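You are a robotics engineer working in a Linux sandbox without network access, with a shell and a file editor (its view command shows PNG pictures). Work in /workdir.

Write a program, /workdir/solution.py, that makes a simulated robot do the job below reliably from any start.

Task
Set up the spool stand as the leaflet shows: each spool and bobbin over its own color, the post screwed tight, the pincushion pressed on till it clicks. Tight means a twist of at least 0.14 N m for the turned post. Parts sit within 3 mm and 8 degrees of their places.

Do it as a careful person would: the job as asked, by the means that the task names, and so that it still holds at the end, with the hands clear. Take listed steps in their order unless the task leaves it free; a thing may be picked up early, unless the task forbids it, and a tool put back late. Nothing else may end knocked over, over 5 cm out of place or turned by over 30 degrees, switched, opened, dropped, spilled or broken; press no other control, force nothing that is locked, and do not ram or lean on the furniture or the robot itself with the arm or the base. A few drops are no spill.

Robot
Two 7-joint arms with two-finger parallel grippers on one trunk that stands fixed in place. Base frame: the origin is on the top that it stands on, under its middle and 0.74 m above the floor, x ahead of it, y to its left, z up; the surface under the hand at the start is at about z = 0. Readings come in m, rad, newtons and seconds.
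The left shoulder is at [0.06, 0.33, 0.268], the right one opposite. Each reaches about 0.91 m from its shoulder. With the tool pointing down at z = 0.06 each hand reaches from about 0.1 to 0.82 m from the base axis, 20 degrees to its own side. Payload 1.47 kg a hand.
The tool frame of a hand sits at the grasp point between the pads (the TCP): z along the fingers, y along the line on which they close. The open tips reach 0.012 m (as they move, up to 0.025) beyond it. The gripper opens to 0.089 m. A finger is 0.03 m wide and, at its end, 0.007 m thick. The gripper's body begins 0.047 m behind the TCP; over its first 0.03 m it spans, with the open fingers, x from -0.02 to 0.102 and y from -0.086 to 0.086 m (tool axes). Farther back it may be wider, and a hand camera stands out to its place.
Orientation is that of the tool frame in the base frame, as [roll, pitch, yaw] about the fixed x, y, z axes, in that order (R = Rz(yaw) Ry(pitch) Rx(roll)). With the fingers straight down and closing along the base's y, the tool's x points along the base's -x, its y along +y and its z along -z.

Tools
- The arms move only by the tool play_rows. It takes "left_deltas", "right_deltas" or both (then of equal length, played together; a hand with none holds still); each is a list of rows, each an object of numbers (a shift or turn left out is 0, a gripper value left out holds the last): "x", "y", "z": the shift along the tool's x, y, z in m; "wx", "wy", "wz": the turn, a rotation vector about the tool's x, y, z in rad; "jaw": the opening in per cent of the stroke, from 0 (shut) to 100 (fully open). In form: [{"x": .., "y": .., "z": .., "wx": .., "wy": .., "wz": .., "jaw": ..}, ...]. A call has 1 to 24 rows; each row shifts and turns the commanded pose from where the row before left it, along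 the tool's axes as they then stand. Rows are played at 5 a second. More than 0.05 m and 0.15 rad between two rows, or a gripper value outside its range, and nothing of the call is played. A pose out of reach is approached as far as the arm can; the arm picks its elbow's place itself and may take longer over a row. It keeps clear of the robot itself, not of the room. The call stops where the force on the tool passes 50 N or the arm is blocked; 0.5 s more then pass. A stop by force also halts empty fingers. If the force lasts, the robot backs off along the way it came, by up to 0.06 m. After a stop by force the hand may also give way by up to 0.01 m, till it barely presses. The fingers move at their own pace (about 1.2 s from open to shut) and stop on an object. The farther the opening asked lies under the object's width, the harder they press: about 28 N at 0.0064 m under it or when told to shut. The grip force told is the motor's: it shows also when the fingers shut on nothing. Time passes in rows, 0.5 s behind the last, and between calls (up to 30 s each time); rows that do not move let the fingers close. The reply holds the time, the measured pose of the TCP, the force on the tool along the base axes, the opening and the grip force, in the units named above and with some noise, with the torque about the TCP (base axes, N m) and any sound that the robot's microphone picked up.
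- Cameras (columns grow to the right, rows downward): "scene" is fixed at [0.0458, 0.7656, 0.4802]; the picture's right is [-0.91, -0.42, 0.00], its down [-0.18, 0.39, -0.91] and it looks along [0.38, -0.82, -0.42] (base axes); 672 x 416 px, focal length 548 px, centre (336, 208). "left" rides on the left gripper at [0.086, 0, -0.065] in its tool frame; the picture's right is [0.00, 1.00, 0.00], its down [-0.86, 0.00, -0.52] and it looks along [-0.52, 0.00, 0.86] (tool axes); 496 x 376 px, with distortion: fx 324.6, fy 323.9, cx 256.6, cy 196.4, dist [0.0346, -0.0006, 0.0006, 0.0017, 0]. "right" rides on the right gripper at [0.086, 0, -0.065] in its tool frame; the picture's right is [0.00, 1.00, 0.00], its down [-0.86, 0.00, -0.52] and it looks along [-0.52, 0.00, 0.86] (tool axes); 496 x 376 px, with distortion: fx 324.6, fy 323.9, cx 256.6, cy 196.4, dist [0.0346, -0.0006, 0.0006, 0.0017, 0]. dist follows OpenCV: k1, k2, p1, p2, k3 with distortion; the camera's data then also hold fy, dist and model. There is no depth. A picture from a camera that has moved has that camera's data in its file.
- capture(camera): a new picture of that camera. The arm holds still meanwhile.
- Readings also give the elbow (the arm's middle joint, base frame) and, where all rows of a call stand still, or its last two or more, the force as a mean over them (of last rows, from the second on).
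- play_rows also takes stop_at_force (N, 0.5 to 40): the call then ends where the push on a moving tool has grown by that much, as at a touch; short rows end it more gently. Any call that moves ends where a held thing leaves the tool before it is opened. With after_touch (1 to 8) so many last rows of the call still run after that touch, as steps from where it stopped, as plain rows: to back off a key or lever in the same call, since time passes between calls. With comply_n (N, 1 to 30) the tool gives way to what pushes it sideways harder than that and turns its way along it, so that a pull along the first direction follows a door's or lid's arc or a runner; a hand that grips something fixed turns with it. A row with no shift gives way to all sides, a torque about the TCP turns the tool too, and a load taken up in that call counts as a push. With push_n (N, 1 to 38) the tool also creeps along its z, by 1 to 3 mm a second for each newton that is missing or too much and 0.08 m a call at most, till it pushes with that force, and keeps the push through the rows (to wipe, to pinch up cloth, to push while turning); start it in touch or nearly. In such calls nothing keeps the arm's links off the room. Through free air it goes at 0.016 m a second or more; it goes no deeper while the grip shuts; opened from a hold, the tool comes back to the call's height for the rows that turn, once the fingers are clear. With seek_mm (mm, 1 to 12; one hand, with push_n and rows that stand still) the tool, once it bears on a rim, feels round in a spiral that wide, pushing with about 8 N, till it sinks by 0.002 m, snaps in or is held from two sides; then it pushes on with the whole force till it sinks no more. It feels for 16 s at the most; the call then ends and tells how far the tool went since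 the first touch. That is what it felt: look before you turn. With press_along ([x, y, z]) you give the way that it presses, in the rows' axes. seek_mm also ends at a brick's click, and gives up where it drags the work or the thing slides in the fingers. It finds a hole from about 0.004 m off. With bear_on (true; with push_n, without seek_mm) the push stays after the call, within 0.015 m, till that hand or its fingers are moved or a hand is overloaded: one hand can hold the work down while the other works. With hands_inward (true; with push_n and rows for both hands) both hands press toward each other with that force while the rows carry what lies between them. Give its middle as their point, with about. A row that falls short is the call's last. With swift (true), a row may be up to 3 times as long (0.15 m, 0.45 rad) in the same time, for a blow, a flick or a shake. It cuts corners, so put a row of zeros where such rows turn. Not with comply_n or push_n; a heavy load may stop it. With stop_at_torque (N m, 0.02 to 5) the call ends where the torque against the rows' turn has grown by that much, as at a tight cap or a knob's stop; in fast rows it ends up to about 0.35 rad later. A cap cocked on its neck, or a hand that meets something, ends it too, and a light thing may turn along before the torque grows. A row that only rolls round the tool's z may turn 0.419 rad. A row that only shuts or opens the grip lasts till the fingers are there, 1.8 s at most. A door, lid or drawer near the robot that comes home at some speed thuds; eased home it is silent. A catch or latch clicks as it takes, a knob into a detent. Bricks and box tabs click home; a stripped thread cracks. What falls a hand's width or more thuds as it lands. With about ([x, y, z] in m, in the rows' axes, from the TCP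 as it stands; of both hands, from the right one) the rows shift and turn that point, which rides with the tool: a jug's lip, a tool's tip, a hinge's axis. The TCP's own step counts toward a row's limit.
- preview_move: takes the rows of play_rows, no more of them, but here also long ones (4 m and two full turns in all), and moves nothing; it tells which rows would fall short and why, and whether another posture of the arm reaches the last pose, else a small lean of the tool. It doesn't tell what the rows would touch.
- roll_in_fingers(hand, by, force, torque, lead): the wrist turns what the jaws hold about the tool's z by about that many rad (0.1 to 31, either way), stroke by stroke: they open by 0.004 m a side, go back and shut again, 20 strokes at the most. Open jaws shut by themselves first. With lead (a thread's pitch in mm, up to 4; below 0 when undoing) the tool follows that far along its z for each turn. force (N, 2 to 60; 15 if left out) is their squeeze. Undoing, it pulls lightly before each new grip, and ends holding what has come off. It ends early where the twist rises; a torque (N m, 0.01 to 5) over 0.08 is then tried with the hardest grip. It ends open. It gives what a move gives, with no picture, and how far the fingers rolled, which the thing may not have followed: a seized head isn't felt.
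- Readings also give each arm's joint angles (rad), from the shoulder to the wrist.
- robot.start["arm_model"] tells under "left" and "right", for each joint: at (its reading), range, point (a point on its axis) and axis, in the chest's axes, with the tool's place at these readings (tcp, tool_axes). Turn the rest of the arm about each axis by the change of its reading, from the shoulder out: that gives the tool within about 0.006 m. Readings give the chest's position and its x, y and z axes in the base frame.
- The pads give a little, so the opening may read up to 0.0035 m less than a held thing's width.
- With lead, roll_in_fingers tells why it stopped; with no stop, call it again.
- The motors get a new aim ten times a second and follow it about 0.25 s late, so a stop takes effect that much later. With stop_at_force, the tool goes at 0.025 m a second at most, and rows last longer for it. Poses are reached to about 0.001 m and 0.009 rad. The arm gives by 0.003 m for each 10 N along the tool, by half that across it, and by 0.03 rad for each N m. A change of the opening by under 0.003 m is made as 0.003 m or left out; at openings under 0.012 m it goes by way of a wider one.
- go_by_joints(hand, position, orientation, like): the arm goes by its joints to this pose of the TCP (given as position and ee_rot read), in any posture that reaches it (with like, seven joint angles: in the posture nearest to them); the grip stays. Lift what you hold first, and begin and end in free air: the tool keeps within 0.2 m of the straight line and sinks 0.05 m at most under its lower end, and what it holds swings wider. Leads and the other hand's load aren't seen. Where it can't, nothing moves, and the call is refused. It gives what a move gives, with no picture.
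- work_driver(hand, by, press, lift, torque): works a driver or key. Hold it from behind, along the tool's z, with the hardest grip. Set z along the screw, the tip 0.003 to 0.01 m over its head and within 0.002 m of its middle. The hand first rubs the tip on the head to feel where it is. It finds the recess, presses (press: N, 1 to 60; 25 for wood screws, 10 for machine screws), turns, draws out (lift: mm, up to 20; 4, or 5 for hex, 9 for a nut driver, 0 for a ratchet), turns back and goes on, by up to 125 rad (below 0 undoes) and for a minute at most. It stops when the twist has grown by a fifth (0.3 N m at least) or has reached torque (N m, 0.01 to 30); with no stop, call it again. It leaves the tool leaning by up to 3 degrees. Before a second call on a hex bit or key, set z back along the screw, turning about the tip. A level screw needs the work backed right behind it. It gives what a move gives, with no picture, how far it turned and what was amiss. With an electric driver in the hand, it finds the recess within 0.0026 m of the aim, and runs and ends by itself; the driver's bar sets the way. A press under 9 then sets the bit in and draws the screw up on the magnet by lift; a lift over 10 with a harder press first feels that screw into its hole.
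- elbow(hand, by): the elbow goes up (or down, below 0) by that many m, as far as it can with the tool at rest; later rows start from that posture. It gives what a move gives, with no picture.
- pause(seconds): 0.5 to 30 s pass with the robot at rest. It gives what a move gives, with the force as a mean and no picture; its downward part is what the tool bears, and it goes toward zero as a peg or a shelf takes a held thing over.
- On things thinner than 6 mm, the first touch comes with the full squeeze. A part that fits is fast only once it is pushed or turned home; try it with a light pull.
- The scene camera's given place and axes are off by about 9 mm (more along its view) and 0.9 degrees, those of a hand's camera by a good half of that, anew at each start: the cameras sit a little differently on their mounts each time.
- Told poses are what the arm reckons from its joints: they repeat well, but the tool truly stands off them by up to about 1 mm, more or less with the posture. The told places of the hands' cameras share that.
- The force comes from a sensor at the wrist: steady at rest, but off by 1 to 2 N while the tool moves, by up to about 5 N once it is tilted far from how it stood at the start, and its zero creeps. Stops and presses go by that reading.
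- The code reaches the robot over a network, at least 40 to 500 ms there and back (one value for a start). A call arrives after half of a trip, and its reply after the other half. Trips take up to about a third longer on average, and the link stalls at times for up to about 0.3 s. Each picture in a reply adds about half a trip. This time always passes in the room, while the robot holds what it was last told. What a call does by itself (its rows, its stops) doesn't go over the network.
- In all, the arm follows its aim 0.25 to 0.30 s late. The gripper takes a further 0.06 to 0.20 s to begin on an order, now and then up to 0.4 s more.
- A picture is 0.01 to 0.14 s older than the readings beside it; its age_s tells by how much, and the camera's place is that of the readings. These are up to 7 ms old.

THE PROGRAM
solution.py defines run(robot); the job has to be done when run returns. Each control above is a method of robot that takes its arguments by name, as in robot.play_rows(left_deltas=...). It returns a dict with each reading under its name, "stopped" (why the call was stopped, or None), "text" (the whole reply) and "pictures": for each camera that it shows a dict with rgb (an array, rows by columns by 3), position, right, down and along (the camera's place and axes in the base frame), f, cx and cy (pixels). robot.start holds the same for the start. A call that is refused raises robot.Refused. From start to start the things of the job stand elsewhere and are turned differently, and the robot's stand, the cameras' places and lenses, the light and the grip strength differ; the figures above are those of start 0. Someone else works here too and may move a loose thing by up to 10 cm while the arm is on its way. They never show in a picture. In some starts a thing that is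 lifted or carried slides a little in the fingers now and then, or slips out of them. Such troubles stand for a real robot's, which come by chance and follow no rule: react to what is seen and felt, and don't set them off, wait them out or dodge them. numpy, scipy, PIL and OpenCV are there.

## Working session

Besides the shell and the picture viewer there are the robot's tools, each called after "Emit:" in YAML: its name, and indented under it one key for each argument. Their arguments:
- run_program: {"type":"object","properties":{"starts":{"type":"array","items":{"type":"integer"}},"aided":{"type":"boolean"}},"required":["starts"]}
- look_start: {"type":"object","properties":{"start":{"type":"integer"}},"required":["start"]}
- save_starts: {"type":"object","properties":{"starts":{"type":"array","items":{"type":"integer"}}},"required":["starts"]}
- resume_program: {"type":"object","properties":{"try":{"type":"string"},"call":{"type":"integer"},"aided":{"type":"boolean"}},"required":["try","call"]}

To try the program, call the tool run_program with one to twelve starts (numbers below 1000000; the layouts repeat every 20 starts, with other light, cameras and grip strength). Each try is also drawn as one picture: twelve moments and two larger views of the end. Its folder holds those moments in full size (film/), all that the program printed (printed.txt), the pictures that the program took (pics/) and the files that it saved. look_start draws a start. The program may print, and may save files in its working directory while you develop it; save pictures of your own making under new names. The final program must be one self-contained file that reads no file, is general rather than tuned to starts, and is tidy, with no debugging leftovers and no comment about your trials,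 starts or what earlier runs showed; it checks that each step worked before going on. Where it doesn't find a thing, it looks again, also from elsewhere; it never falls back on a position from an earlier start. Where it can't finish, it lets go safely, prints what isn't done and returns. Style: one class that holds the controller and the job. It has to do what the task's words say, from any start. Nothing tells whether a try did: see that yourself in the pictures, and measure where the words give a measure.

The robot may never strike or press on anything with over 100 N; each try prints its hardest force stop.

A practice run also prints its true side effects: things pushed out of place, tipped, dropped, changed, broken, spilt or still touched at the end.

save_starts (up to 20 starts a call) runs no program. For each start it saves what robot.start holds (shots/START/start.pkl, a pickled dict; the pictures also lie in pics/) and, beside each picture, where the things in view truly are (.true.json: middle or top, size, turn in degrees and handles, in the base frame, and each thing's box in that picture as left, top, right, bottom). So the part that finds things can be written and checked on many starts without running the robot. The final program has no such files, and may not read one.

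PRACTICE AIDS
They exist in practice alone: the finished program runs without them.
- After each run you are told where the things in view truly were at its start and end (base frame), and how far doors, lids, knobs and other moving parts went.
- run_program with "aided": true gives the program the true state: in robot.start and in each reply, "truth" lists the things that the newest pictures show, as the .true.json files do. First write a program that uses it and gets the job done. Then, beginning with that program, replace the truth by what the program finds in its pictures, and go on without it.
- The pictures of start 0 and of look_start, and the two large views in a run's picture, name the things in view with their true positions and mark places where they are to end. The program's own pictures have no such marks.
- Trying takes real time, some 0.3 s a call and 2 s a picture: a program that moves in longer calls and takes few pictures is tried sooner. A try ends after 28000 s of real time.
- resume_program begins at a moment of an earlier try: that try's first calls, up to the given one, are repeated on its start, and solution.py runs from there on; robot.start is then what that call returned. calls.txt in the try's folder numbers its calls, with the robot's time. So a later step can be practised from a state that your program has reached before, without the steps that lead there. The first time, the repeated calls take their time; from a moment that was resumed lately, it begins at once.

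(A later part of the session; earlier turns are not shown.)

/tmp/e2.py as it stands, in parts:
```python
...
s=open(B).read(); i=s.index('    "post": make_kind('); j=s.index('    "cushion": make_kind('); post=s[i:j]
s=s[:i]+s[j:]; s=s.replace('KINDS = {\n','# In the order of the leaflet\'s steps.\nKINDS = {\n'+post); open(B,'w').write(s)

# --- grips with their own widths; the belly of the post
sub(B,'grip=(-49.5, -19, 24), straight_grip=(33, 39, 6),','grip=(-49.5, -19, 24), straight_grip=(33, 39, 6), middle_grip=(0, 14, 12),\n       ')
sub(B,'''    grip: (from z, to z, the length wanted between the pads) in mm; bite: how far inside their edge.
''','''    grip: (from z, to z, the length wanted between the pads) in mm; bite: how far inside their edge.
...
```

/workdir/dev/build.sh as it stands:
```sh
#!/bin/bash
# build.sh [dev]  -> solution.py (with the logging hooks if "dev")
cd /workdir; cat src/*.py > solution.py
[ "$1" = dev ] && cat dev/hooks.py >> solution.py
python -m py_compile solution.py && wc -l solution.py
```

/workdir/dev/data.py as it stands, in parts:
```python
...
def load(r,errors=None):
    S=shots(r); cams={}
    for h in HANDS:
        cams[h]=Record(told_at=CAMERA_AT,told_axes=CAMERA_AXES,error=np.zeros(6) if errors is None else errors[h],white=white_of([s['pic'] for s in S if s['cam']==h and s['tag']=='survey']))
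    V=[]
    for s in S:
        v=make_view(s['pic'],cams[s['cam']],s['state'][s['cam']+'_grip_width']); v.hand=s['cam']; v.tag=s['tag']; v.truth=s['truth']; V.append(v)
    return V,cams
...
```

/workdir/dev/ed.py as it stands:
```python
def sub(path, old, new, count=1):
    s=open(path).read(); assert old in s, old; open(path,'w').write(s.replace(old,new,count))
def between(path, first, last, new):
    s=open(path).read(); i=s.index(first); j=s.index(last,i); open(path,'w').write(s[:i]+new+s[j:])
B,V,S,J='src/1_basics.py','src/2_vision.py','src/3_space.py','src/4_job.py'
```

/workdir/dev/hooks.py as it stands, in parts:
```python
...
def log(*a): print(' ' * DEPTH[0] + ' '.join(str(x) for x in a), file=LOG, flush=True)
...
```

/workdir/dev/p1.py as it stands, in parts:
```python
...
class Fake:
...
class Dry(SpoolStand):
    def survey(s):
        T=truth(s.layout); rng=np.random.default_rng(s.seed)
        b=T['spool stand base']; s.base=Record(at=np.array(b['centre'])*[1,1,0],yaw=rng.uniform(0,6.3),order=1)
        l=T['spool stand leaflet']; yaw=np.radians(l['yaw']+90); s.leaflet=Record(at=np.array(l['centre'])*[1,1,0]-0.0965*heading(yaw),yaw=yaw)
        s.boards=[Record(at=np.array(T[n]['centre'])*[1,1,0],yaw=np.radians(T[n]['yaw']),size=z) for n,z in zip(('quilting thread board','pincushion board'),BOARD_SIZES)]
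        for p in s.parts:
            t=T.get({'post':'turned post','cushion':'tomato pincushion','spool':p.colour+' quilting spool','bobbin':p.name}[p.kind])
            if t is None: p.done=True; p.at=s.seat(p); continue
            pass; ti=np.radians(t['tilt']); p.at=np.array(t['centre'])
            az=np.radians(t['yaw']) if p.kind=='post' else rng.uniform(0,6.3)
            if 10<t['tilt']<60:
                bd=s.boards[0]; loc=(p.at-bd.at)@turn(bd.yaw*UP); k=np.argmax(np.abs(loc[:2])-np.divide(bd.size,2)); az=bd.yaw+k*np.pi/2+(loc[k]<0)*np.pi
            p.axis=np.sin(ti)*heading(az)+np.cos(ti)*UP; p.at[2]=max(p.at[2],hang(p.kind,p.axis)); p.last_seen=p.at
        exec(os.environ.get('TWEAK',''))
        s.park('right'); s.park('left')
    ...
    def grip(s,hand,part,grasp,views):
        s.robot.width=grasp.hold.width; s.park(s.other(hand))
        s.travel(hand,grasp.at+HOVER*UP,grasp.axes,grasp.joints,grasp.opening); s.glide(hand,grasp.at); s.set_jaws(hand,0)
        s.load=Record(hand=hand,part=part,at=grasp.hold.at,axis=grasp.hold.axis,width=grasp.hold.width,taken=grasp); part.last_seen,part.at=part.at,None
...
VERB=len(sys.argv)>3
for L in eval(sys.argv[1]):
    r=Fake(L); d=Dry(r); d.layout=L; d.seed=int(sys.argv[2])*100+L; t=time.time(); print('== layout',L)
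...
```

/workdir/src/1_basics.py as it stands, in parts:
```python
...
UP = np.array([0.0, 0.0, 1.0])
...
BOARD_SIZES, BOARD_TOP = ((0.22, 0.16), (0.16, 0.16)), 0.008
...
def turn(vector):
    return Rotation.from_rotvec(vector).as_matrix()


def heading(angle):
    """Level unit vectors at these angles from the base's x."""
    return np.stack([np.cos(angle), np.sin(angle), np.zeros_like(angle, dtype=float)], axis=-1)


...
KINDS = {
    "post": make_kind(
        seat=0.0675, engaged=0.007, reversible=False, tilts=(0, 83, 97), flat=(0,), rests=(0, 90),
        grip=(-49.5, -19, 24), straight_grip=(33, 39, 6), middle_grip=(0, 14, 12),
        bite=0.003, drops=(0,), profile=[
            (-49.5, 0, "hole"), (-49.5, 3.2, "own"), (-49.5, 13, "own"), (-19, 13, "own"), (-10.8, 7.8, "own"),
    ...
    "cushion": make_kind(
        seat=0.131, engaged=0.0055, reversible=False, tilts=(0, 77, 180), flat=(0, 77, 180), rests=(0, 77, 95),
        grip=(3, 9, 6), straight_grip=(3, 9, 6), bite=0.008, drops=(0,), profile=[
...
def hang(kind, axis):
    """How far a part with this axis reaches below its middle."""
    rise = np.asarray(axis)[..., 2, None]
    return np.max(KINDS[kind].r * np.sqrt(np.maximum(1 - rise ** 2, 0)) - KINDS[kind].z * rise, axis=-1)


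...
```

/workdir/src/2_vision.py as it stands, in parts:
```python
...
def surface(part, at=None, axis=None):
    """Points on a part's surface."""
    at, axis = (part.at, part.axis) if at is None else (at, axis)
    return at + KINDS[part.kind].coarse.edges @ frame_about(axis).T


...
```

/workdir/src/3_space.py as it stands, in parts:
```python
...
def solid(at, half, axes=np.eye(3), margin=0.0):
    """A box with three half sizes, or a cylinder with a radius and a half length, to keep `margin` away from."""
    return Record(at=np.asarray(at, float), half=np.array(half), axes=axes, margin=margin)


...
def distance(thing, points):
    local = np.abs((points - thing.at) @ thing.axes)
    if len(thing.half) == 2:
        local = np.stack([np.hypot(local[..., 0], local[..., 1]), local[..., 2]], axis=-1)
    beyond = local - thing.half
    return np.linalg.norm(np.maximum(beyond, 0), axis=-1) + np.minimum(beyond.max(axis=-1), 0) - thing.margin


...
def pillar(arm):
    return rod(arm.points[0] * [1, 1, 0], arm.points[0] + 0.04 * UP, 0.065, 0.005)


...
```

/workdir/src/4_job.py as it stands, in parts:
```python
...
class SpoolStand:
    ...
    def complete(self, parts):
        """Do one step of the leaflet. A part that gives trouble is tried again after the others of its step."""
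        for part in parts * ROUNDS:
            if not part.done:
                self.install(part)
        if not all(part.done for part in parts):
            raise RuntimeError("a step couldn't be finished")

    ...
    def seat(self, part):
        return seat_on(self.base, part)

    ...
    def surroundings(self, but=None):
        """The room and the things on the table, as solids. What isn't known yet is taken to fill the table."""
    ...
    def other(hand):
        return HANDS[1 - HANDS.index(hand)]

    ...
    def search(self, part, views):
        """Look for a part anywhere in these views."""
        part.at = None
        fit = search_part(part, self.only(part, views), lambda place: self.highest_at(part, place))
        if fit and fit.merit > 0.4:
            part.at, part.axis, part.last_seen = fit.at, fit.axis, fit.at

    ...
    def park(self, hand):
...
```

```bash
cd /workdir && (TWEAK="s.base.at=np.array([0.2834,-0.1581,0]); s.base.yaw=np.radians(122); p=s.parts[0]; print(p.axis); p.at=np.array([0.2356,-0.2611,0.0185]); p.axis=np.sin(np.radians(84))*heading(np.radians(-75))+np.cos(np.radians(84))*UP; s.parts[-1].at=np.array([0.2171,-0.3277,0.032]); [setattr(x,'done',True) for x in s.parts[1:]]" timeout 500 python dev/p1.py "[17]" 1 v > v/o1.txt 2>&1 & timeout 500 python dev/p1.py "[8]" 5 v > v/o2.txt 2>&1; wait); cat v/o1.txt; head -20 v/o2.txt
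```

```text
== layout 17
[0.96063438 0.25740121 0.10452846]
   post          tilt  84 l cost 0.6+1.2 lean 16-> 0 open 35 hold [-7. 22.] drop 0 rest [0.24 0.01 0.02] 90 5s
   post          tilt  90 l cost 0.3+1.4 lean  0-> 0 open 35 hold [10. 22.] drop 0 rest [0.24 0.01 0.02] 90 3s
   post          tilt  90 r cost 0.1+1.7 lean  0-> 0 open 35 hold [10. 22.] drop 0 rest [0.24 0.01 0.02] 90 4s
   post          tilt  90 r cost 0.2+1.6 lean  8-> 8 open 35 hold [-13.  23.] drop 0 rest [0.24 0.01 0.02] 90 4s
   post          tilt  90 l cost 0.8+1.5 lean  8-> 8 open 35 hold [-16.  21.] drop 0 rest [0.24 0.01 0.02] 90 4s
Stopping: a step couldn't be finished
Not done: post.
   calls 95 time 24
== layout 8
   post          tilt  90 r cost 3.8+0.1 lean 60->30 open 39 hold [-23.  -8.] drop 0 rest [ 0.36 -0.41  0.05] 0 1s
   !! row unreachable [ 0.277 -0.345  0.053] [-1.63 -0.01  0.7   2.93  1.05  1.15 -2.9 ]
   !! row unreachable [ 0.277 -0.345  0.053] [-2.55  0.07  1.59  2.95  1.01  1.08 -2.9 ]
   !! row unreachable [ 0.277 -0.345  0.07 ] [-2.84  0.28  1.8   2.97  0.8   0.97 -2.72]
   !! row unreachable [ 0.277 -0.345  0.086] [-2.9   0.44  1.8   2.97  0.61  0.94 -2.54]
   !! row unreachable [ 0.277 -0.345  0.102] [-2.9   0.57  1.8   2.97  0.49  0.91 -2.39]
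   !! row unreachable [ 0.277 -0.345  0.102] [-2.9   0.57  1.8   2.97  0.49  0.91 -2.39]
   !! row unreachable [ 0.277 -0.345  0.086] [-2.9   0.44  1.8   2.97  0.61  0.94 -2.54]
   !! row unreachable [ 0.277 -0.345  0.07 ] [-2.84  0.28  1.8   2.97  0.8   0.97 -2.72]
The post: the arm fell short
   !! row unreachable [ 0.277 -0.345  0.052] [-2.47  0.08  1.51  2.94  1.01  1.07 -2.9 ]
   !! row unreachable [ 0.277 -0.345  0.067] [-2.83  0.26  1.8   2.97  0.83  0.98 -2.74]
   post          tilt   0 r cost 0.1+0.1 lean  0-> 0 open 39 hold [ 0. 47.] drop 0 seat 0s
The post is in place.
   red spool     tilt   0 l cost 0.1+0.2 lean  8-> 8 open 43 hold [-0. 22.] drop 0 seat 6s
The red spool is in place.
   yellow spool  tilt   0 l cost 0.1+0.3 lean  8-> 8 open 43 hold [-0. 22.] drop 0 seat 6s
The yellow spool is in place.
   blue spool    tilt   0 l cost 0.1+0.3 lean  8-> 8 open 43 hold [-0. 22.] drop 0 seat 6s
```

```bash
cd /workdir && python - <<'EOF'
import re,glob,json
for r in sorted(glob.glob('runs/01[23]_*')):
    n=int(r.split('start')[1])%20; T={}
    for c in ('scene','left','right'):
        for t in json.load(open(f'shots/{n}/pics/000_{c}.true.json'))['things']: T[t['name']]=t
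    m=re.search(r'post at (\[[^\]]*\]) tilt (\d+) az (-?\d+)',open(r+'/log.txt').read())
    t=T['turned post']; print(n,m.groups(),t['centre'],t['tilt'],t['yaw'],(int(m.group(3))-t['yaw'])%360, 'base',T['spool stand base']['centre'][:2])
EOF
```

```text
0 ('[ 373.5 -225.2   20.6]', '94', '25') [0.374, -0.225, 0.02] 94 114.0 271.0 base [0.361, -0.016]
1 ('[ 342.4 -247.6   21.3]', '92', '-83') [0.343, -0.248, 0.021] 90 7.0 270.0 base [0.29, -0.11]
2 ('[ 317.7 -344.5   18.9]', '99', '-66') [0.319, -0.345, 0.018] 98 22.0 272.0 base [0.323, -0.076]
3 ('[ 418.5 -241.    21.5]', '91', '81') [0.419, -0.24, 0.021] 90 171.0 270.0 base [0.301, -0.062]
4 ('[ 342.1 -124.9   19.5]', '85', '-132') [0.342, -0.125, 0.019] 85 -41.0 269.0 base [0.353, -0.001]
5 ('[ 308.6 -312.1   18.9]', '84', '-139') [0.308, -0.313, 0.019] 84 -49.0 270.0 base [0.223, -0.119]
6 ('[ 307.  -287.7   21.5]', '89', '142') [0.307, -0.288, 0.021] 90 -128.0 270.0 base [0.329, -0.062]
7 ('[ 313.3 -235.4   18.7]', '99', '-89') [0.313, -0.236, 0.019] 98 1.0 270.0 base [0.262, 0.039]
8 ('[ 267.4 -360.4   22.2]', '89', '149') [0.268, -0.361, 0.021] 90 -120.0 269.0 base [0.306, -0.094]
9 ('[ 288.2 -425.3   12.8]', '90', '-13') [0.29, -0.426, 0.013] 90 -102.0 89.0 base [0.258, -0.118]
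10 ('[ 389.3 -235.2   21.9]', '92', '-111') [0.39, -0.235, 0.021] 90 -21.0 270.0 base [0.321, -0.016]
11 ('[ 272.1 -427.2   19.6]', '97', '-54') [0.273, -0.427, 0.02] 94 38.0 268.0 base [0.248, -0.165]Traceback (most recent call last):
  File "<stdin>", line 7, in <module>
KeyError: 'turned post'
```

```bash
cd /workdir && python - <<'EOF'
exec(open('dev/ed.py').read())
sub('dev/p1.py',"az=np.radians(t['yaw']) if","az=np.radians(t['yaw']-90) if")
sub('dev/p1.py',"for L in eval(sys.argv[1]):","for L in eval(sys.argv[1]) if 'p1' in sys.argv[0] else []:")
EOF
cat > dev/p2.py <<'EOF'
# stress test: one part at a random pose, the earlier steps done.  p2.py kind "seeds" [x v]
exec(open('dev/p1.py').read())
import io,contextlib
ROUNDS,TRIES=3,4
kind=sys.argv[1]
def scatter(d,rng):
    order=list(KINDS); 
    for p in d.parts:
        if order.index(p.kind)<order.index(kind): p.done=p.fast=True; p.at,p.axis=d.seat(p),UP
    p=rng.choice([p for p in d.parts if p.kind==kind]); home=p.at if not p.done else np.array([0.3,-0.3,0]); p.done=False
    for q in d.parts:
        if q.kind==kind and q is not p and rng.uniform()<0.5: q.done=True; q.at,q.axis=d.seat(q),UP
    best=None
    for k in range(4000):
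        mid=[home,d.base.at][rng.integers(2)]
        ti=np.radians(rng.choice({'post':[90],'cushion':[0,77,180],'spool':[0,90],'bobbin':[0,90]}[kind])); axis=np.sin(ti)*heading(rng.uniform(0,6.3))+np.cos(ti)*UP
        at=mid*[1,1,0]+rng.uniform(0.02,0.13)*heading(rng.uniform(0,6.3))+hang(kind,axis)*UP
        for lift in (0,BOARD_TOP):
            p.at,p.axis=at+lift*UP,axis; pts=surface(p); things=d.surroundings(p)[1:]+[pillar(a) for a in d.arms.values()]
            gap=min((distance(t,pts)+t.margin).min() for t in things)
            on=min(distance(solid(b.at,(*np.divide(b.size,2),1.0),turn(b.yaw*UP)),p.at) for b in d.boards)<0
            if gap>-0.0003 and on==(lift>0): p.last_seen=p.at; return p
for seed in eval(sys.argv[2]):
    rng=np.random.default_rng(seed); L=int(rng.integers(20)); r=Fake(L); d=Dry(r); d.layout=L; d.seed=seed; d.survey(); p=scatter(d,rng); t=time.time()
    head=f'{seed} L{L} {p.name} at {np.round(p.at,3)} axis {np.round(p.axis,2)} base {np.round(d.base.at[:2],2)}'
    n=[0]; mo=d.move_once
    def counted(part): n[0]+=1; mo(part)
    d.move_once=counted; out=io.StringIO()
    with contextlib.redirect_stdout(sys.stdout if VERB else out):
        try: d.complete([p])
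        except RuntimeError: pass
    print('OK  ' if p.done else 'FAIL',n[0],head,'%.0fs'%(time.time()-t),sorted(set(l for l in out.getvalue().split('\n') if l.startswith('The') and 'in place' not in l)),flush=True)
EOF
(timeout 560 python dev/p2.py post "range(0,100)" > v/o1.txt 2>&1 & timeout 560 python dev/p2.py cushion "range(100,200)" > v/o2.txt 2>&1; wait); for f in v/o1.txt v/o2.txt; do cut -c1-7 $f | sort | uniq -c; grep -v "^OK   [123] .*\[\]" $f; done
```

```text
      1 FAIL 12
     56 OK   2 
     38 OK   3 
      1 OK   4 
FAIL 12 24 L7 post at [ 0.412 -0.176  0.013] axis [-0.9  -0.43  0.  ] base [0.26 0.04] 33s ['The post: the arm fell short']
OK   4 82 L14 post at [ 0.132 -0.238  0.013] axis [-0.84  0.54  0.  ] base [ 0.31 -0.06] 24s ['The post: there is no free way for the arm']
      2 FAIL 12
     13 OK   1 
     23 OK   2 
     22 OK   3 
FAIL 12 119 L8 pincushion at [ 0.408 -0.089  0.024] axis [ 0.  0. -1.] base [ 0.31 -0.09] 75s ['The pincushion: no free grasp was found']
FAIL 12 148 L1 pincushion at [ 0.42  -0.112  0.024] axis [-0. -0. -1.] base [ 0.29 -0.11] 88s ['The pincushion: no free grasp was found']
```

```bash
cd /workdir && python - <<'EOF'
exec(open('dev/ed.py').read())
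sub(B,'rests=(0, 77, 95),','rests=(0, 77, 95, 180),')
EOF
(timeout 560 python dev/p2.py post "[24]" v > v/o1.txt 2>&1 & timeout 560 python dev/p2.py cushion "[119,148]" v > v/o2.txt 2>&1; wait); head -40 v/o1.txt; cat v/o2.txt
```

```text
   post          tilt  90 r cost 4.2+0.4 lean 22->68 open 39 hold [29.  7.] drop 0 rest [ 0.38 -0.22  0.05] 0 3s
   !! row unreachable [ 0.434 -0.166  0.063] [ 2.21 -0.04 -1.8   2.78 -0.37 -0.04 -2.9 ]
   !! row unreachable [ 0.434 -0.166  0.047] [ 2.1  -0.04 -1.8   2.84 -0.38 -0.07 -2.9 ]
   !! row unreachable [ 0.434 -0.166  0.031] [ 2.1  -0.03 -1.8   2.86 -0.39 -0.09 -2.9 ]
   !! row unreachable [ 0.434 -0.166  0.047] [ 2.11 -0.03 -1.8   2.85 -0.38 -0.08 -2.9 ]
   !! row unreachable [ 0.434 -0.166  0.063] [ 2.12 -0.04 -1.8   2.78 -0.37 -0.04 -2.9 ]
The post: the arm fell short
   post          tilt  90 r cost 4.2+0.4 lean 22->68 open 39 hold [29.  7.] drop 0 rest [ 0.38 -0.22  0.05] 0 3s
   !! row unreachable [ 0.434 -0.166  0.063] [ 2.21 -0.04 -1.8   2.78 -0.37 -0.04 -2.9 ]
   !! row unreachable [ 0.434 -0.166  0.047] [ 2.1  -0.04 -1.8   2.84 -0.38 -0.07 -2.9 ]
   !! row unreachable [ 0.434 -0.166  0.031] [ 2.1  -0.03 -1.8   2.86 -0.39 -0.09 -2.9 ]
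   !! row unreachable [ 0.434 -0.166  0.047] [ 2.11 -0.03 -1.8   2.85 -0.38 -0.08 -2.9 ]
   !! row unreachable [ 0.434 -0.166  0.063] [ 2.12 -0.04 -1.8   2.78 -0.37 -0.04 -2.9 ]
The post: the arm fell short
   post          tilt  90 r cost 4.2+0.4 lean 22->68 open 39 hold [29.  7.] drop 0 rest [ 0.38 -0.22  0.05] 0 3s
   !! row unreachable [ 0.434 -0.166  0.063] [ 2.21 -0.04 -1.8   2.78 -0.37 -0.04 -2.9 ]
   !! row unreachable [ 0.434 -0.166  0.047] [ 2.1  -0.04 -1.8   2.84 -0.38 -0.07 -2.9 ]
   !! row unreachable [ 0.434 -0.166  0.031] [ 2.1  -0.03 -1.8   2.86 -0.39 -0.09 -2.9 ]
   !! row unreachable [ 0.434 -0.166  0.047] [ 2.11 -0.03 -1.8   2.85 -0.38 -0.08 -2.9 ]
   !! row unreachable [ 0.434 -0.166  0.063] [ 2.12 -0.04 -1.8   2.78 -0.37 -0.04 -2.9 ]
The post: the arm fell short
   post          tilt  90 r cost 4.2+0.4 lean 22->68 open 39 hold [29.  7.] drop 0 rest [ 0.38 -0.22  0.05] 0 3s
   !! row unreachable [ 0.434 -0.166  0.063] [ 2.21 -0.04 -1.8   2.78 -0.37 -0.04 -2.9 ]
   !! row unreachable [ 0.434 -0.166  0.047] [ 2.1  -0.04 -1.8   2.84 -0.38 -0.07 -2.9 ]
   !! row unreachable [ 0.434 -0.166  0.031] [ 2.1  -0.03 -1.8   2.86 -0.39 -0.09 -2.9 ]
   !! row unreachable [ 0.434 -0.166  0.047] [ 2.11 -0.03 -1.8   2.85 -0.38 -0.08 -2.9 ]
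   !! row unreachable [ 0.434 -0.166  0.063] [ 2.12 -0.04 -1.8   2.78 -0.37 -0.04 -2.9 ]
The post: the arm fell short
   post          tilt  90 r cost 4.2+0.4 lean 22->68 open 39 hold [29.  7.] drop 0 rest [ 0.38 -0.22  0.05] 0 3s
   !! row unreachable [ 0.434 -0.166  0.063] [ 2.21 -0.04 -1.8   2.78 -0.37 -0.04 -2.9 ]
   !! row unreachable [ 0.434 -0.166  0.047] [ 2.1  -0.04 -1.8   2.84 -0.38 -0.07 -2.9 ]
   !! row unreachable [ 0.434 -0.166  0.031] [ 2.1  -0.03 -1.8   2.86 -0.39 -0.09 -2.9 ]
   !! row unreachable [ 0.434 -0.166  0.047] [ 2.11 -0.03 -1.8   2.85 -0.38 -0.08 -2.9 ]
   !! row unreachable [ 0.434 -0.166  0.063] [ 2.12 -0.04 -1.8   2.78 -0.37 -0.04 -2.9 ]
The post: the arm fell short
   post          tilt  90 r cost 4.2+0.4 lean 22->68 open 39 hold [29.  7.] drop 0 rest [ 0.38 -0.22  0.05] 0 3s
   !! row unreachable [ 0.434 -0.166  0.063] [ 2.21 -0.04 -1.8   2.78 -0.37 -0.04 -2.9 ]
   !! row unreachable [ 0.434 -0.166  0.047] [ 2.1  -0.04 -1.8   2.84 -0.38 -0.07 -2.9 ]
   !! row unreachable [ 0.434 -0.166  0.031] [ 2.1  -0.03 -1.8   2.86 -0.39 -0.09 -2.9 ]
   !! row unreachable [ 0.434 -0.166  0.047] [ 2.11 -0.03 -1.8   2.85 -0.38 -0.08 -2.9 ]
   pincushion    tilt 180 NONE 10s
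The pincushion: no free grasp was found
   pincushion    tilt 180 NONE 10s
The pincushion: no free grasp was found
   pincushion    tilt 180 NONE 9s
The pincushion: no free grasp was found
   pincushion    tilt 180 NONE 8s
The pincushion: no free grasp was found
   pincushion    tilt 180 NONE 8s
The pincushion: no free grasp was found
   pincushion    tilt 180 NONE 8s
The pincushion: no free grasp was found
   pincushion    tilt 180 NONE 8s
The pincushion: no free grasp was found
   pincushion    tilt 180 NONE 8s
The pincushion: no free grasp was found
   pincushion    tilt 180 NONE 8s
The pincushion: no free grasp was found
   pincushion    tilt 180 NONE 8s
The pincushion: no free grasp was found
   pincushion    tilt 180 NONE 8s
The pincushion: no free grasp was found
   pincushion    tilt 180 NONE 8s
The pincushion: no free grasp was found
FAIL 12 119 L8 pincushion at [ 0.408 -0.089  0.024] axis [ 0.  0. -1.] base [ 0.31 -0.09] 108s []
   pincushion    tilt 180 r cost 1.3+0.1 lean  8-> 8 open 64 hold [-2.  6.] drop 0 rest [0.32 0.05 0.03] 180 9s
   pincushion    tilt 180 l cost 1.5+0.2 lean 60->25 open 64 hold [ 2. 10.] drop 0 rest [0.32 0.05 0.03] 95 9s
   pincushion    tilt  95 l cost 1.6+0.1 lean 65->30 open 64 hold [ 3. 17.] drop 0 rest [0.32 0.05 0.03] 0 2s
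   pincushion    tilt   0 l cost 0.1+0.1 lean  0-> 0 open 64 hold [ 0. 15.] drop 0 seat 0s
The pincushion is in place.
OK   4 148 L1 pincushion at [ 0.42  -0.112  0.024] axis [-0. -0. -1.] base [ 0.29 -0.11] 22s []
```

```bash
cd /workdir && python - <<'EOF'
exec(open('dev/ed.py').read())
sub('dev/p1.py',"s.park(s.other(hand))\n        s.travel","s.park(s.other(hand)); s.attempt=hand,grasp\n        s.travel")
EOF
(timeout 570 python dev/p2.py spool "range(200,300)" > v/o1.txt 2>&1 & timeout 570 python dev/p2.py bobbin "range(300,400)" > v/o2.txt 2>&1; wait); for f in v/o1.txt v/o2.txt; do cut -c1-7 $f | sort | uniq -c; grep -v "^OK   [123] .*\[\]" $f; done
```

```text
     67 OK   1 
      1 OK   3 
      1 FAIL 12
     15 OK   1 
     16 OK   2 
      5 OK   3 
FAIL 12 328 L5 blue bobbin at [ 0.135 -0.097  0.01 ] axis [ 0.41 -0.91  0.  ] base [ 0.22 -0.12] 113s ['The blue bobbin: no free grasp was found']
```

```bash
cd /workdir && bash dev/build.sh dev && rm -rf src_014 && cp -r src src_014
```

```text
2032 solution.py
```

Emit:
run_program:
  starts: [100,101,102,103,104,105,106,107,108,109,110,111]

```text
start 100: the program ran to its end; ended at 704 s after 290 calls; force stops 0; side effects: none; picture: runs/014_start100/film.png
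truly, at the start (base frame, m): spool stand base middle [0.361, -0.016, 0.041], turned -109.0 degrees; red quilting spool middle [0.215, 0.131, 0.015], turned 87.0 degrees; red bobbin middle [0.416, 0.281, 0.011], turned -82.0 degrees; yellow quilting spool middle [0.335, 0.244, 0.029], turned 100.0 degrees; yellow bobbin middle [0.256, 0.289, 0.014], turned 84.0 degrees; blue quilting spool middle [0.44, 0.216, 0.015], turned 95.0 degrees; blue bobbin middle [0.244, 0.199, 0.011], turned 105.0 degrees; turned post middle [0.374, -0.225, 0.02], turned 114.0 degrees; tomato pincushion middle [0.288, -0.229, 0.032], turned -105.0 degrees; spool stand leaflet middle [0.602, 0.014, 0.133], turned -96.0 degrees; pincushion board middle [0.32, -0.218, 0.004], turned -84.0 degrees; quilting thread board middle [0.33, 0.21, 0.004], turned -90.0 degrees
truly, at the end (base frame, m): spool stand base middle [0.361, -0.016, 0.041], turned -109.0 degrees; red quilting spool middle [0.352, 0.03, 0.04], turned -45.0 degrees; red bobbin middle [0.353, 0.03, 0.067], turned 30.0 degrees; yellow quilting spool middle [0.326, -0.047, 0.04], turned -3.0 degrees; yellow bobbin middle [0.326, -0.047, 0.067], turned 55.0 degrees; blue quilting spool middle [0.405, -0.03, 0.04], turned 15.0 degrees; blue bobbin middle [0.405, -0.031, 0.067], turned 60.0 degrees; turned post middle [0.361, -0.016, 0.068], turned -76.0 degrees; tomato pincushion middle [0.361, -0.016, 0.131], turned -83.0 degrees; quilting thread board middle [0.33, 0.21, 0.004], turned -90.0 degrees
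The post is in place.
The red spool is in place.
The yellow spool is in place.
The blue spool is in place.
The red bobbin is in place.
The yellow bobbin is in place.
The blue bobbin is in place.
The pincushion is in place.
The spool stand is set up.

start 101: the program ran to its end; ended at 775 s after 321 calls; force stops 0; side effects: none; picture: runs/014_start101/film.png
truly, at the start (base frame, m): spool stand base middle [0.29, -0.11, 0.041], turned -90.0 degrees; red quilting spool middle [0.17, 0.03, 0.015], turned -88.0 degrees; red bobbin middle [0.213, 0.13, 0.014], turned -38.0 degrees; yellow quilting spool middle [0.302, 0.135, 0.029], turned 131.0 degrees; yellow bobbin middle [0.228, 0.068, 0.014], turned -112.0 degrees; blue quilting spool middle [0.256, 0.011, 0.029], turned 119.0 degrees; blue bobbin middle [0.356, 0.234, 0.01], turned -23.0 degrees; turned post middle [0.343, -0.248, 0.021], turned 7.0 degrees; tomato pincushion middle [0.252, -0.238, 0.032], turned -174.0 degrees; spool stand leaflet middle [0.532, -0.237, 0.133], turned -93.0 degrees; pincushion board middle [0.289, -0.301, 0.004], turned -89.0 degrees; quilting thread board middle [0.28, 0.11, 0.004], turned -90.0 degrees
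truly, at the end (base frame, m): spool stand base middle [0.289, -0.11, 0.041], turned -90.0 degrees; red quilting spool middle [0.266, -0.069, 0.04], turned -90.0 degrees; red bobbin middle [0.267, -0.07, 0.067], turned -46.0 degrees; yellow quilting spool middle [0.267, -0.15, 0.04], turned 75.0 degrees; yellow bobbin middle [0.267, -0.15, 0.067], turned -142.0 degrees; blue quilting spool middle [0.336, -0.109, 0.04], turned 161.0 degrees; blue bobbin middle [0.336, -0.109, 0.067], turned -161.0 degrees; turned post middle [0.289, -0.11, 0.068], turned -4.0 degrees; tomato pincushion middle [0.289, -0.11, 0.131], turned 30.0 degrees; pincushion board middle [0.289, -0.301, 0.004], turned -89.0 degrees; spool stand leaflet middle [0.532, -0.237, 0.133], turned -93.0 degrees
The post is in place.
The red spool is in place.
The yellow spool is in place.
The blue spool is in place.
The red bobbin is in place.
The yellow bobbin is in place.
The blue bobbin is in place.
The pincushion is in place.
The spool stand is set up.

start 102: the program ran to its end; ended at 996 s after 384 calls; force stops 0; side effects: none; picture: runs/014_start102/film.png
truly, at the start (base frame, m): spool stand base middle [0.323, -0.076, 0.041], turned -83.0 degrees; red quilting spool middle [0.318, 0.132, 0.029], turned -51.0 degrees; red bobbin middle [0.319, 0.277, 0.01], turned -38.0 degrees; yellow quilting spool middle [0.439, 0.284, 0.015], turned 115.0 degrees; blue quilting spool middle [0.329, 0.229, 0.029], turned -180.0 degrees; blue bobbin middle [0.272, 0.044, 0.011], turned -170.0 degrees; turned post middle [0.319, -0.345, 0.018], turned 22.0 degrees; tomato pincushion middle [0.356, -0.266, 0.032], turned -97.0 degrees; pincushion board middle [0.33, -0.25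, 0.004], turned -90.0 degrees; spool stand leaflet middle [0.59, 0.013, 0.133], turned -80.0 degrees; quilting thread board middle [0.33, 0.16, 0.004], turned -90.0 degrees
truly, at the end (base frame, m): spool stand base middle [0.323, -0.076, 0.041], turned -83.0 degrees; red quilting spool middle [0.296, -0.04, 0.04], turned -58.0 degrees; red bobbin middle [0.296, -0.04, 0.067], turned 104.0 degrees; yellow quilting spool middle [0.305, -0.119, 0.04], turned 105.0 degrees; yellow bobbin middle [0.306, -0.118, 0.067], turned 41.0 degrees; blue quilting spool middle [0.37, -0.071, 0.04], turned -72.0 degrees; blue bobbin middle [0.369, -0.071, 0.067], turned -148.0 degrees; turned post middle [0.323, -0.076, 0.068], turned -26.0 degrees; tomato pincushion middle [0.323, -0.076, 0.131], turned -65.0 degrees; pincushion board middle [0.33, -0.25, 0.004], turned -90.0 degrees
The post is in place.
The red spool is in place.
The yellow spool is in place.
The blue spool: it has slipped out of the fingers
The blue spool is in place.
The red bobbin: it has slipped out of the fingers
The red bobbin is in place.
The yellow bobbin is in place.
The blue bobbin: it has slid too far in the fingers
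The blue bobbin is in place.
The pincushion is in place.
The spool stand is set up.

start 103: the program ran to its end; ended at 785 s after 302 calls; force stops 0; side effects: none; picture: runs/014_start103/film.png
truly, at the start (base frame, m): spool stand base middle [0.301, -0.062, 0.041], turned 112.0 degrees; red quilting spool middle [0.408, 0.233, 0.029], turned -26.0 degrees; red bobbin middle [0.342, 0.278, 0.01], turned -170.0 degrees; yellow quilting spool middle [0.303, 0.218, 0.029], turned 119.0 degrees; yellow bobbin middle [0.243, 0.198, 0.01], turned -72.0 degrees; blue quilting spool middle [0.406, 0.139, 0.029], turned 33.0 degrees; blue bobbin middle [0.297, 0.07, 0.014], turned 143.0 degrees; turned post middle [0.419, -0.24, 0.021], turned 171.0 degrees; tomato pincushion middle [0.359, -0.273, 0.032], turned 103.0 degrees; quilting thread board middle [0.33, 0.16, 0.004], turned -90.0 degrees; spool stand leaflet middle [0.601, -0.082, 0.133], turned -84.0 degrees; pincushion board middle [0.354, -0.263, 0.004], turned -82.0 degrees
truly, at the end (base frame, m): spool stand base middle [0.232, -0.052, 0.041], turned 69.0 degrees; red quilting spool middle [0.239, -0.099, 0.04], turned -77.0 degrees; red bobbin middle [0.239, -0.098, 0.067], turned -136.0 degrees; yellow quilting spool middle [0.267, -0.023, 0.04], turned 159.0 degrees; yellow bobbin middle [0.267, -0.023, 0.067], turned -55.0 degrees; blue quilting spool middle [0.188, -0.036, 0.04], turned 19.0 degrees; blue bobbin middle [0.189, -0.037, 0.067], turned 152.0 degrees; turned post middle [0.232, -0.052, 0.068], turned -166.0 degrees; tomato pincushion middle [0.232, -0.052, 0.131], turned 151.0 degrees; pincushion board middle [0.354, -0.263, 0.004], turned -82.0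 degrees
The post is in place.
The red spool is in place.
The yellow spool is in place.
The blue spool is in place.
The red bobbin: it has slipped out of the fingers
The red bobbin is in place.
The yellow bobbin is in place.
The blue bobbin is in place.
The pincushion is in place.
The spool stand is set up.

start 104: the program ran to its end; ended at 861 s after 362 calls; force stops 0; side effects: none; picture: runs/014_start104/film.png
truly, at the start (base frame, m): spool stand base middle [0.353, -0.001, 0.041], turned -91.0 degrees; red quilting spool middle [0.341, 0.11, 0.029], turned -169.0 degrees; red bobbin middle [0.38, 0.179, 0.014], turned 81.0 degrees; yellow quilting spool middle [0.317, 0.218, 0.029], turned 96.0 degrees; yellow bobbin middle [0.393, 0.279, 0.014], turned 75.0 degrees; blue quilting spool middle [0.294, 0.355, 0.015], turned 176.0 degrees; blue bobbin middle [0.396, 0.134, 0.014], turned -159.0 degrees; turned post middle [0.342, -0.125, 0.019], turned -41.0 degrees; tomato pincushion middle [0.327, -0.361, 0.024], turned 18.0 degrees; spool stand leaflet middle [0.555, 0.049, 0.133], turned -85.0 degrees; pincushion board middle [0.33, -0.2, 0.004], turned -90.0 degrees; quilting thread board middle [0.33, 0.21, 0.004], turned -90.0 degrees
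truly, at the end (base frame, m): spool stand base middle [0.353, -0.001, 0.041], turned -91.0 degrees; red quilting spool middle [0.331, 0.039, 0.04], turned -157.0 degrees; red bobbin middle [0.332, 0.039, 0.067], turned 60.0 degrees; yellow quilting spool middle [0.329, -0.042, 0.04], turned 11.0 degrees; yellow bobbin middle [0.33, -0.041, 0.067], turned -50.0 degrees; blue quilting spool middle [0.4, -0.003, 0.04], turned -45.0 degrees; blue bobbin middle [0.4, -0.003, 0.067], turned 105.0 degrees; turned post middle [0.353, -0.001, 0.068], turned -128.0 degrees; tomato pincushion middle [0.353, -0.001, 0.131], turned 117.0 degrees; quilting thread board middle [0.33, 0.21, 0.004], turned -90.0 degrees
The post is in place.
The red spool is in place.
The yellow spool is in place.
The blue spool is in place.
The red bobbin: the fingers didn't shut on it
The red bobbin is in place.
The yellow bobbin is in place.
The blue bobbin is in place.
The pincushion is in place.
The spool stand is set up.

start 105: the program ran to its end; ended at 913 s after 370 calls; force stops 0; side effects: none; picture: runs/014_start105/film.png
truly, at the start (base frame, m): spool stand base middle [0.223, -0.119, 0.041], turned -89.0 degrees; red quilting spool middle [0.358, -0.013, 0.015], turned -167.0 degrees; red bobbin middle [0.145, 0.0, 0.006], turned 161.0 degrees; yellow quilting spool middle [0.12, 0.164, 0.015], turned 81.0 degrees; yellow bobbin middle [0.245, 0.065, 0.014], turned 35.0 degrees; blue quilting spool middle [0.283, 0.164, 0.029], turned -164.0 degrees; blue bobbin middle [0.298, 0.06, 0.014], turned 80.0 degrees; turned post middle [0.308, -0.313, 0.019], turned -49.0 degrees; tomato pincushion middle [0.268, -0.465, 0.024], turned -106.0 degrees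; spool stand leaflet middle [0.519, -0.025, 0.133], turned -88.0 degrees; pincushion board middle [0.235, -0.301, 0.004], turned -85.0 degrees; quilting thread board middle [0.23, 0.11, 0.004], turned -90.0 degrees
truly, at the end (base frame, m): spool stand base middle [0.223, -0.119, 0.041], turned -89.0 degrees; red quilting spool middle [0.199, -0.078, 0.04], turned 45.0 degrees; red bobbin middle [0.2, -0.079, 0.067], turned 75.0 degrees; yellow quilting spool middle [0.201, -0.158, 0.04], turned -88.0 degrees; yellow bobbin middle [0.201, -0.158, 0.067], turned 132.0 degrees; blue quilting spool middle [0.27, -0.117, 0.04], turned -140.0 degrees; blue bobbin middle [0.27, -0.118, 0.067], turned 119.0 degrees; turned post middle [0.223, -0.119, 0.068], turned 37.0 degrees; tomato pincushion middle [0.223, -0.119, 0.131], turned -138.0 degrees; pincushion board middle [0.235, -0.301, 0.004], turned -85.0 degrees
The post is in place.
The red spool is in place.
The yellow spool is in place.
The blue spool is in place.
The red bobbin is in place.
The yellow bobbin is in place.
The blue bobbin is in place.
The pincushion is in place.
The spool stand is set up.

start 106: the program ran to its end; ended at 824 s after 341 calls; force stops 0; side effects: none; picture: runs/014_start106/film.png
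truly, at the start (base frame, m): spool stand base middle [0.329, -0.062, 0.041], turned 167.0 degrees; red quilting spool middle [0.302, 0.186, 0.029], turned -164.0 degrees; red bobbin middle [0.289, 0.277, 0.01], turned -165.0 degrees; yellow quilting spool middle [0.401, 0.265, 0.029], turned 48.0 degrees; yellow bobbin middle [0.244, 0.088, 0.011], turned 102.0 degrees; blue quilting spool middle [0.353, 0.08, 0.029], turned 56.0 degrees; blue bobbin middle [0.426, 0.165, 0.01], turned -89.0 degrees; turned post middle [0.307, -0.288, 0.021], turned -128.0 degrees; tomato pincushion middle [0.397, -0.248, 0.032], turned 72.0 degrees; quilting thread board middle [0.33, 0.16, 0.004], turned -90.0 degrees; spool stand leaflet middle [0.597, 0.066, 0.133], turned -84.0 degrees; pincushion board middle [0.334, -0.256, 0.004], turned -90.0 degrees
truly, at the end (base frame, m): spool stand base middle [0.329, -0.062, 0.041], turned 167.0 degrees; red quilting spool middle [0.374, -0.048, 0.04], turned -136.0 degrees; red bobbin middle [0.373, -0.048, 0.067], turned 117.0 degrees; yellow quilting spool middle [0.295, -0.03, 0.04], turned -13.0 degrees; yellow bobbin middle [0.295, -0.03, 0.067], turned -123.0 degrees; blue quilting spool middle [0.318, -0.107, 0.04], turned -29.0 degrees; blue bobbin middle [0.318, -0.107, 0.067], turned 80.0 degrees; turned post middle [0.329, -0.062, 0.068], turned -176.0 degrees; tomato pincushion middle [0.329, -0.062, 0.131], turned 103.0 degrees; pincushion board middle [0.334, -0.256, 0.004], turned -90.0 degrees
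The post is in place.
The red spool is in place.
The yellow spool is in place.
The blue spool: it has slipped out of the fingers
The blue spool is in place.
The red bobbin is in place.
The yellow bobbin is in place.
The blue bobbin is in place.
The pincushion is in place.
The spool stand is set up.

start 107: the program ran to its end; ended at 829 s after 302 calls; force stops 0; side effects: none; picture: runs/014_start107/film.png
truly, at the start (base frame, m): spool stand base middle [0.262, 0.039, 0.041], turned 165.0 degrees; red quilting spool middle [0.341, 0.168, 0.029], turned -169.0 degrees; red bobbin middle [0.204, 0.226, 0.014], turned 148.0 degrees; yellow quilting spool middle [0.341, 0.338, 0.029], turned -25.0 degrees; yellow bobbin middle [0.204, 0.157, 0.014], turned 155.0 degrees; blue quilting spool middle [0.39, 0.203, 0.015], turned -96.0 degrees; blue bobbin middle [0.225, 0.376, 0.011], turned 17.0 degrees; turned post middle [0.313, -0.236, 0.019], turned 1.0 degrees; tomato pincushion middle [0.335, -0.106, 0.032], turned 39.0 degrees; spool stand leaflet middle [0.56, 0.1, 0.133], turned -90.0 degrees; quilting thread board middle [0.28, 0.26, 0.004], turned -90.0 degrees; pincushion board middle [0.272, -0.151, 0.004], turned -93.0 degrees
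truly, at the end (base frame, m): spool stand base middle [0.262, 0.039, 0.041], turned 165.0 degrees; red quilting spool middle [0.307, 0.05, 0.04], turned 138.0 degrees; red bobbin middle [0.307, 0.051, 0.067], turned 113.0 degrees; yellow quilting spool middle [0.23, 0.07, 0.04], turned -69.0 degrees; yellow bobbin middle [0.23, 0.071, 0.067], turned -163.0 degrees; blue quilting spool middle [0.25, -0.005, 0.04], turned 130.0 degrees; blue bobbin middle [0.249, -0.006, 0.067], turned -171.0 degrees; turned post middle [0.262, 0.039, 0.068], turned -170.0 degrees; tomato pincushion middle [0.262, 0.039, 0.131], turned 66.0 degrees; quilting thread board middle [0.28, 0.26, 0.004], turned -90.0 degrees
The post is in place.
The red spool is in place.
The yellow spool is in place.
The blue spool is in place.
The red bobbin is in place.
The yellow bobbin is in place.
The blue bobbin is in place.
The pincushion is in place.
The spool stand is set up.

start 108: the program ran to its end; ended at 1002 s after 440 calls; force stops 0; side effects: none; picture: runs/014_start108/film.png
truly, at the start (base frame, m): spool stand base middle [0.306, -0.094, 0.041], turned -86.0 degrees; red quilting spool middle [0.358, 0.025, 0.029], turned -23.0 degrees; red bobbin middle [0.258, 0.201, 0.014], turned -81.0 degrees; yellow quilting spool middle [0.258, 0.125, 0.029], turned -171.0 degrees; yellow bobbin middle [0.183, 0.15, 0.01], turned -90.0 degrees; blue quilting spool middle [0.267, 0.042, 0.029], turned -77.0 degrees; blue bobbin middle [0.201, 0.068, 0.014], turned 15.0 degrees; turned post middle [0.268, -0.361, 0.021], turned -120.0 degrees; tomato pincushion middle [0.371, -0.2, 0.023], turned -15.0 degrees; spool stand leaflet middle [0.524, -0.071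, 0.133], turned -91.0 degrees; quilting thread board middle [0.28, 0.11, 0.004], turned -90.0 degrees; pincushion board middle [0.288, -0.315, 0.004], turned -78.0 degrees
truly, at the end (base frame, m): spool stand base middle [0.306, -0.094, 0.041], turned -86.0 degrees; red quilting spool middle [0.28, -0.055, 0.04], turned -33.0 degrees; red bobbin middle [0.28, -0.055, 0.067], turned -22.0 degrees; yellow quilting spool middle [0.286, -0.136, 0.04], turned 144.0 degrees; yellow bobbin middle [0.287, -0.135, 0.067], turned 118.0 degrees; blue quilting spool middle [0.352, -0.091, 0.04], turned -5.0 degrees; blue bobbin middle [0.352, -0.091, 0.067], turned -159.0 degrees; turned post middle [0.306, -0.094, 0.068], turned -4.0 degrees; tomato pincushion middle [0.306, -0.094, 0.131], turned 121.0 degrees; pincushion board middle [0.288, -0.315, 0.004], turned -78.0 degrees
The post: it has slipped out of the fingers
The post is in place.
The red spool is in place.
The yellow spool is in place.
The blue spool is in place.
The red bobbin is in place.
The yellow bobbin is in place.
The blue bobbin is in place.
The pincushion is in place.
The spool stand is set up.

start 109: the program ran to its end; ended at 758 s after 348 calls; force stops 0; side effects: none; picture: runs/014_start109/film.png
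truly, at the start (base frame, m): spool stand base middle [0.258, -0.118, 0.041], turned -170.0 degrees; red quilting spool middle [0.267, 0.021, 0.029], turned 113.0 degrees; red bobbin middle [0.363, 0.065, 0.01], turned -106.0 degrees; yellow quilting spool middle [0.32, 0.18, 0.029], turned -99.0 degrees; yellow bobbin middle [0.359, -0.01, 0.006], turned 88.0 degrees; blue quilting spool middle [0.349, 0.124, 0.029], turned -24.0 degrees; blue bobbin middle [0.206, 0.105, 0.014], turned -2.0 degrees; turned post middle [0.29, -0.426, 0.013], turned -102.0 degrees; tomato pincushion middle [0.226, -0.31, 0.032], turned -113.0 degrees; quilting thread board middle [0.274, 0.117, 0.004], turned -99.0 degrees; spool stand leaflet middle [0.536, -0.184, 0.133], turned -97.0 degrees; pincushion board middle [0.28, -0.3, 0.004], turned -90.0 degrees
truly, at the end (base frame, m): spool stand base middle [0.258, -0.118, 0.041], turned -170.0 degrees; red quilting spool middle [0.293, -0.089, 0.04], turned 179.0 degrees; red bobbin middle [0.293, -0.089, 0.067], turned -155.0 degrees; yellow quilting spool middle [0.214, -0.103, 0.04], turned 102.0 degrees; yellow bobbin middle [0.215, -0.103, 0.067], turned 72.0 degrees; blue quilting spool middle [0.267, -0.164, 0.04], turned -89.0 degrees; blue bobbin middle [0.266, -0.164, 0.067], turned -17.0 degrees; turned post middle [0.258, -0.118, 0.068], turned 94.0 degrees; tomato pincushion middle [0.258, -0.118, 0.131], turned -18.0 degrees; pincushion board middle [0.28, -0.3, 0.004], turned -90.0 degrees
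The post is in place.
The red spool is in place.
The yellow spool: it isn't seen where it was
The yellow spool is in place.
The blue spool is in place.
The red bobbin is in place.
The yellow bobbin is in place.
The blue bobbin is in place.
The pincushion is in place.
The spool stand is set up.

start 110: the program ran to its end; ended at 838 s after 353 calls; force stops 0; side effects: none; picture: runs/014_start110/film.png
truly, at the start (base frame, m): spool stand base middle [0.321, -0.016, 0.041], turned 0.0 degrees; red quilting spool middle [0.275, 0.269, 0.029], turned -114.0 degrees; red bobbin middle [0.243, 0.221, 0.01], turned -103.0 degrees; yellow quilting spool middle [0.377, 0.232, 0.029], turned -164.0 degrees; yellow bobbin middle [0.244, 0.329, 0.01], turned -139.0 degrees; blue quilting spool middle [0.288, 0.125, 0.029], turned -114.0 degrees; blue bobbin middle [0.415, 0.183, 0.011], turned -121.0 degrees; turned post middle [0.39, -0.235, 0.021], turned -21.0 degrees; tomato pincushion middle [0.207, -0.212, 0.023], turned 76.0 degrees; spool stand leaflet middle [0.556, 0.009, 0.133], turned -88.0 degrees; quilting thread board middle [0.33, 0.21, 0.004], turned -90.0 degrees; pincushion board middle [0.328, -0.218, 0.004], turned -99.0 degrees
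truly, at the end (base frame, m): spool stand base middle [0.321, -0.015, 0.041], turned 1.0 degrees; red quilting spool middle [0.282, -0.038, 0.04], turned 154.0 degrees; red bobbin middle [0.282, -0.039, 0.067], turned 90.0 degrees; yellow quilting spool middle [0.362, -0.038, 0.04], turned -150.0 degrees; yellow bobbin middle [0.362, -0.037, 0.067], turned 34.0 degrees; blue quilting spool middle [0.321, 0.031, 0.04], turned -20.0 degrees; blue bobbin middle [0.32, 0.031, 0.067], turned -49.0 degrees; turned post middle [0.321, -0.015, 0.068], turned -88.0 degrees; tomato pincushion middle [0.321, -0.015, 0.131], turned -32.0 degrees; quilting thread board middle [0.33, 0.21, 0.004], turned -90.0 degrees
The post is in place.
The red spool is in place.
The yellow spool is in place.
The blue spool is in place.
The red bobbin is in place.
The yellow bobbin is in place.
The blue bobbin is in place.
The pincushion is in place.
The spool stand is set up.

start 111: the program ran to its end; ended at 865 s after 360 calls; force stops 0; side effects: none; picture: runs/014_start111/film.png
truly, at the start (base frame, m): spool stand base middle [0.248, -0.165, 0.041], turned 101.0 degrees; red quilting spool middle [0.293, -0.001, 0.029], turned 88.0 degrees; red bobbin middle [0.275, 0.098, 0.014], turned -178.0 degrees; yellow quilting spool middle [0.281, 0.16, 0.029], turned 38.0 degrees; yellow bobbin middle [0.34, 0.003, 0.014], turned 25.0 degrees; blue quilting spool middle [0.345, 0.125, 0.029], turned 87.0 degrees; blue bobbin middle [0.256, -0.066, 0.01], turned -177.0 degrees; turned post middle [0.273, -0.427, 0.02], turned 38.0 degrees; tomato pincushion middle [0.285, -0.352, 0.032], turned -66.0 degrees; spool stand leaflet middle [0.537, -0.107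, 0.133], turned -89.0 degrees; quilting thread board middle [0.28, 0.06, 0.004], turned -90.0 degrees; pincushion board middle [0.267, -0.361, 0.004], turned -83.0 degrees
truly, at the end (base frame, m): spool stand base middle [0.247, -0.165, 0.041], turned 103.0 degrees; red quilting spool middle [0.278, -0.199, 0.04], turned 34.0 degrees; red bobbin middle [0.278, -0.199, 0.067], turned 150.0 degrees; yellow quilting spool middle [0.26, -0.121, 0.04], turned 146.0 degrees; yellow bobbin middle [0.26, -0.121, 0.067], turned -23.0 degrees; blue quilting spool middle [0.202, -0.175, 0.04], turned 101.0 degrees; blue bobbin middle [0.202, -0.175, 0.067], turned 2.0 degrees; turned post middle [0.247, -0.165, 0.068], turned -50.0 degrees; tomato pincushion middle [0.247, -0.165, 0.131], turned -71.0 degrees; pincushion board middle [0.267, -0.361, 0.004], turned -83.0 degrees
The post is in place.
The red spool is in place.
The yellow spool is in place.
The blue spool is in place.
The red bobbin is in place.
The yellow bobbin is in place.
The blue bobbin is in place.
The pincushion is in place.
The spool stand is set up.
```

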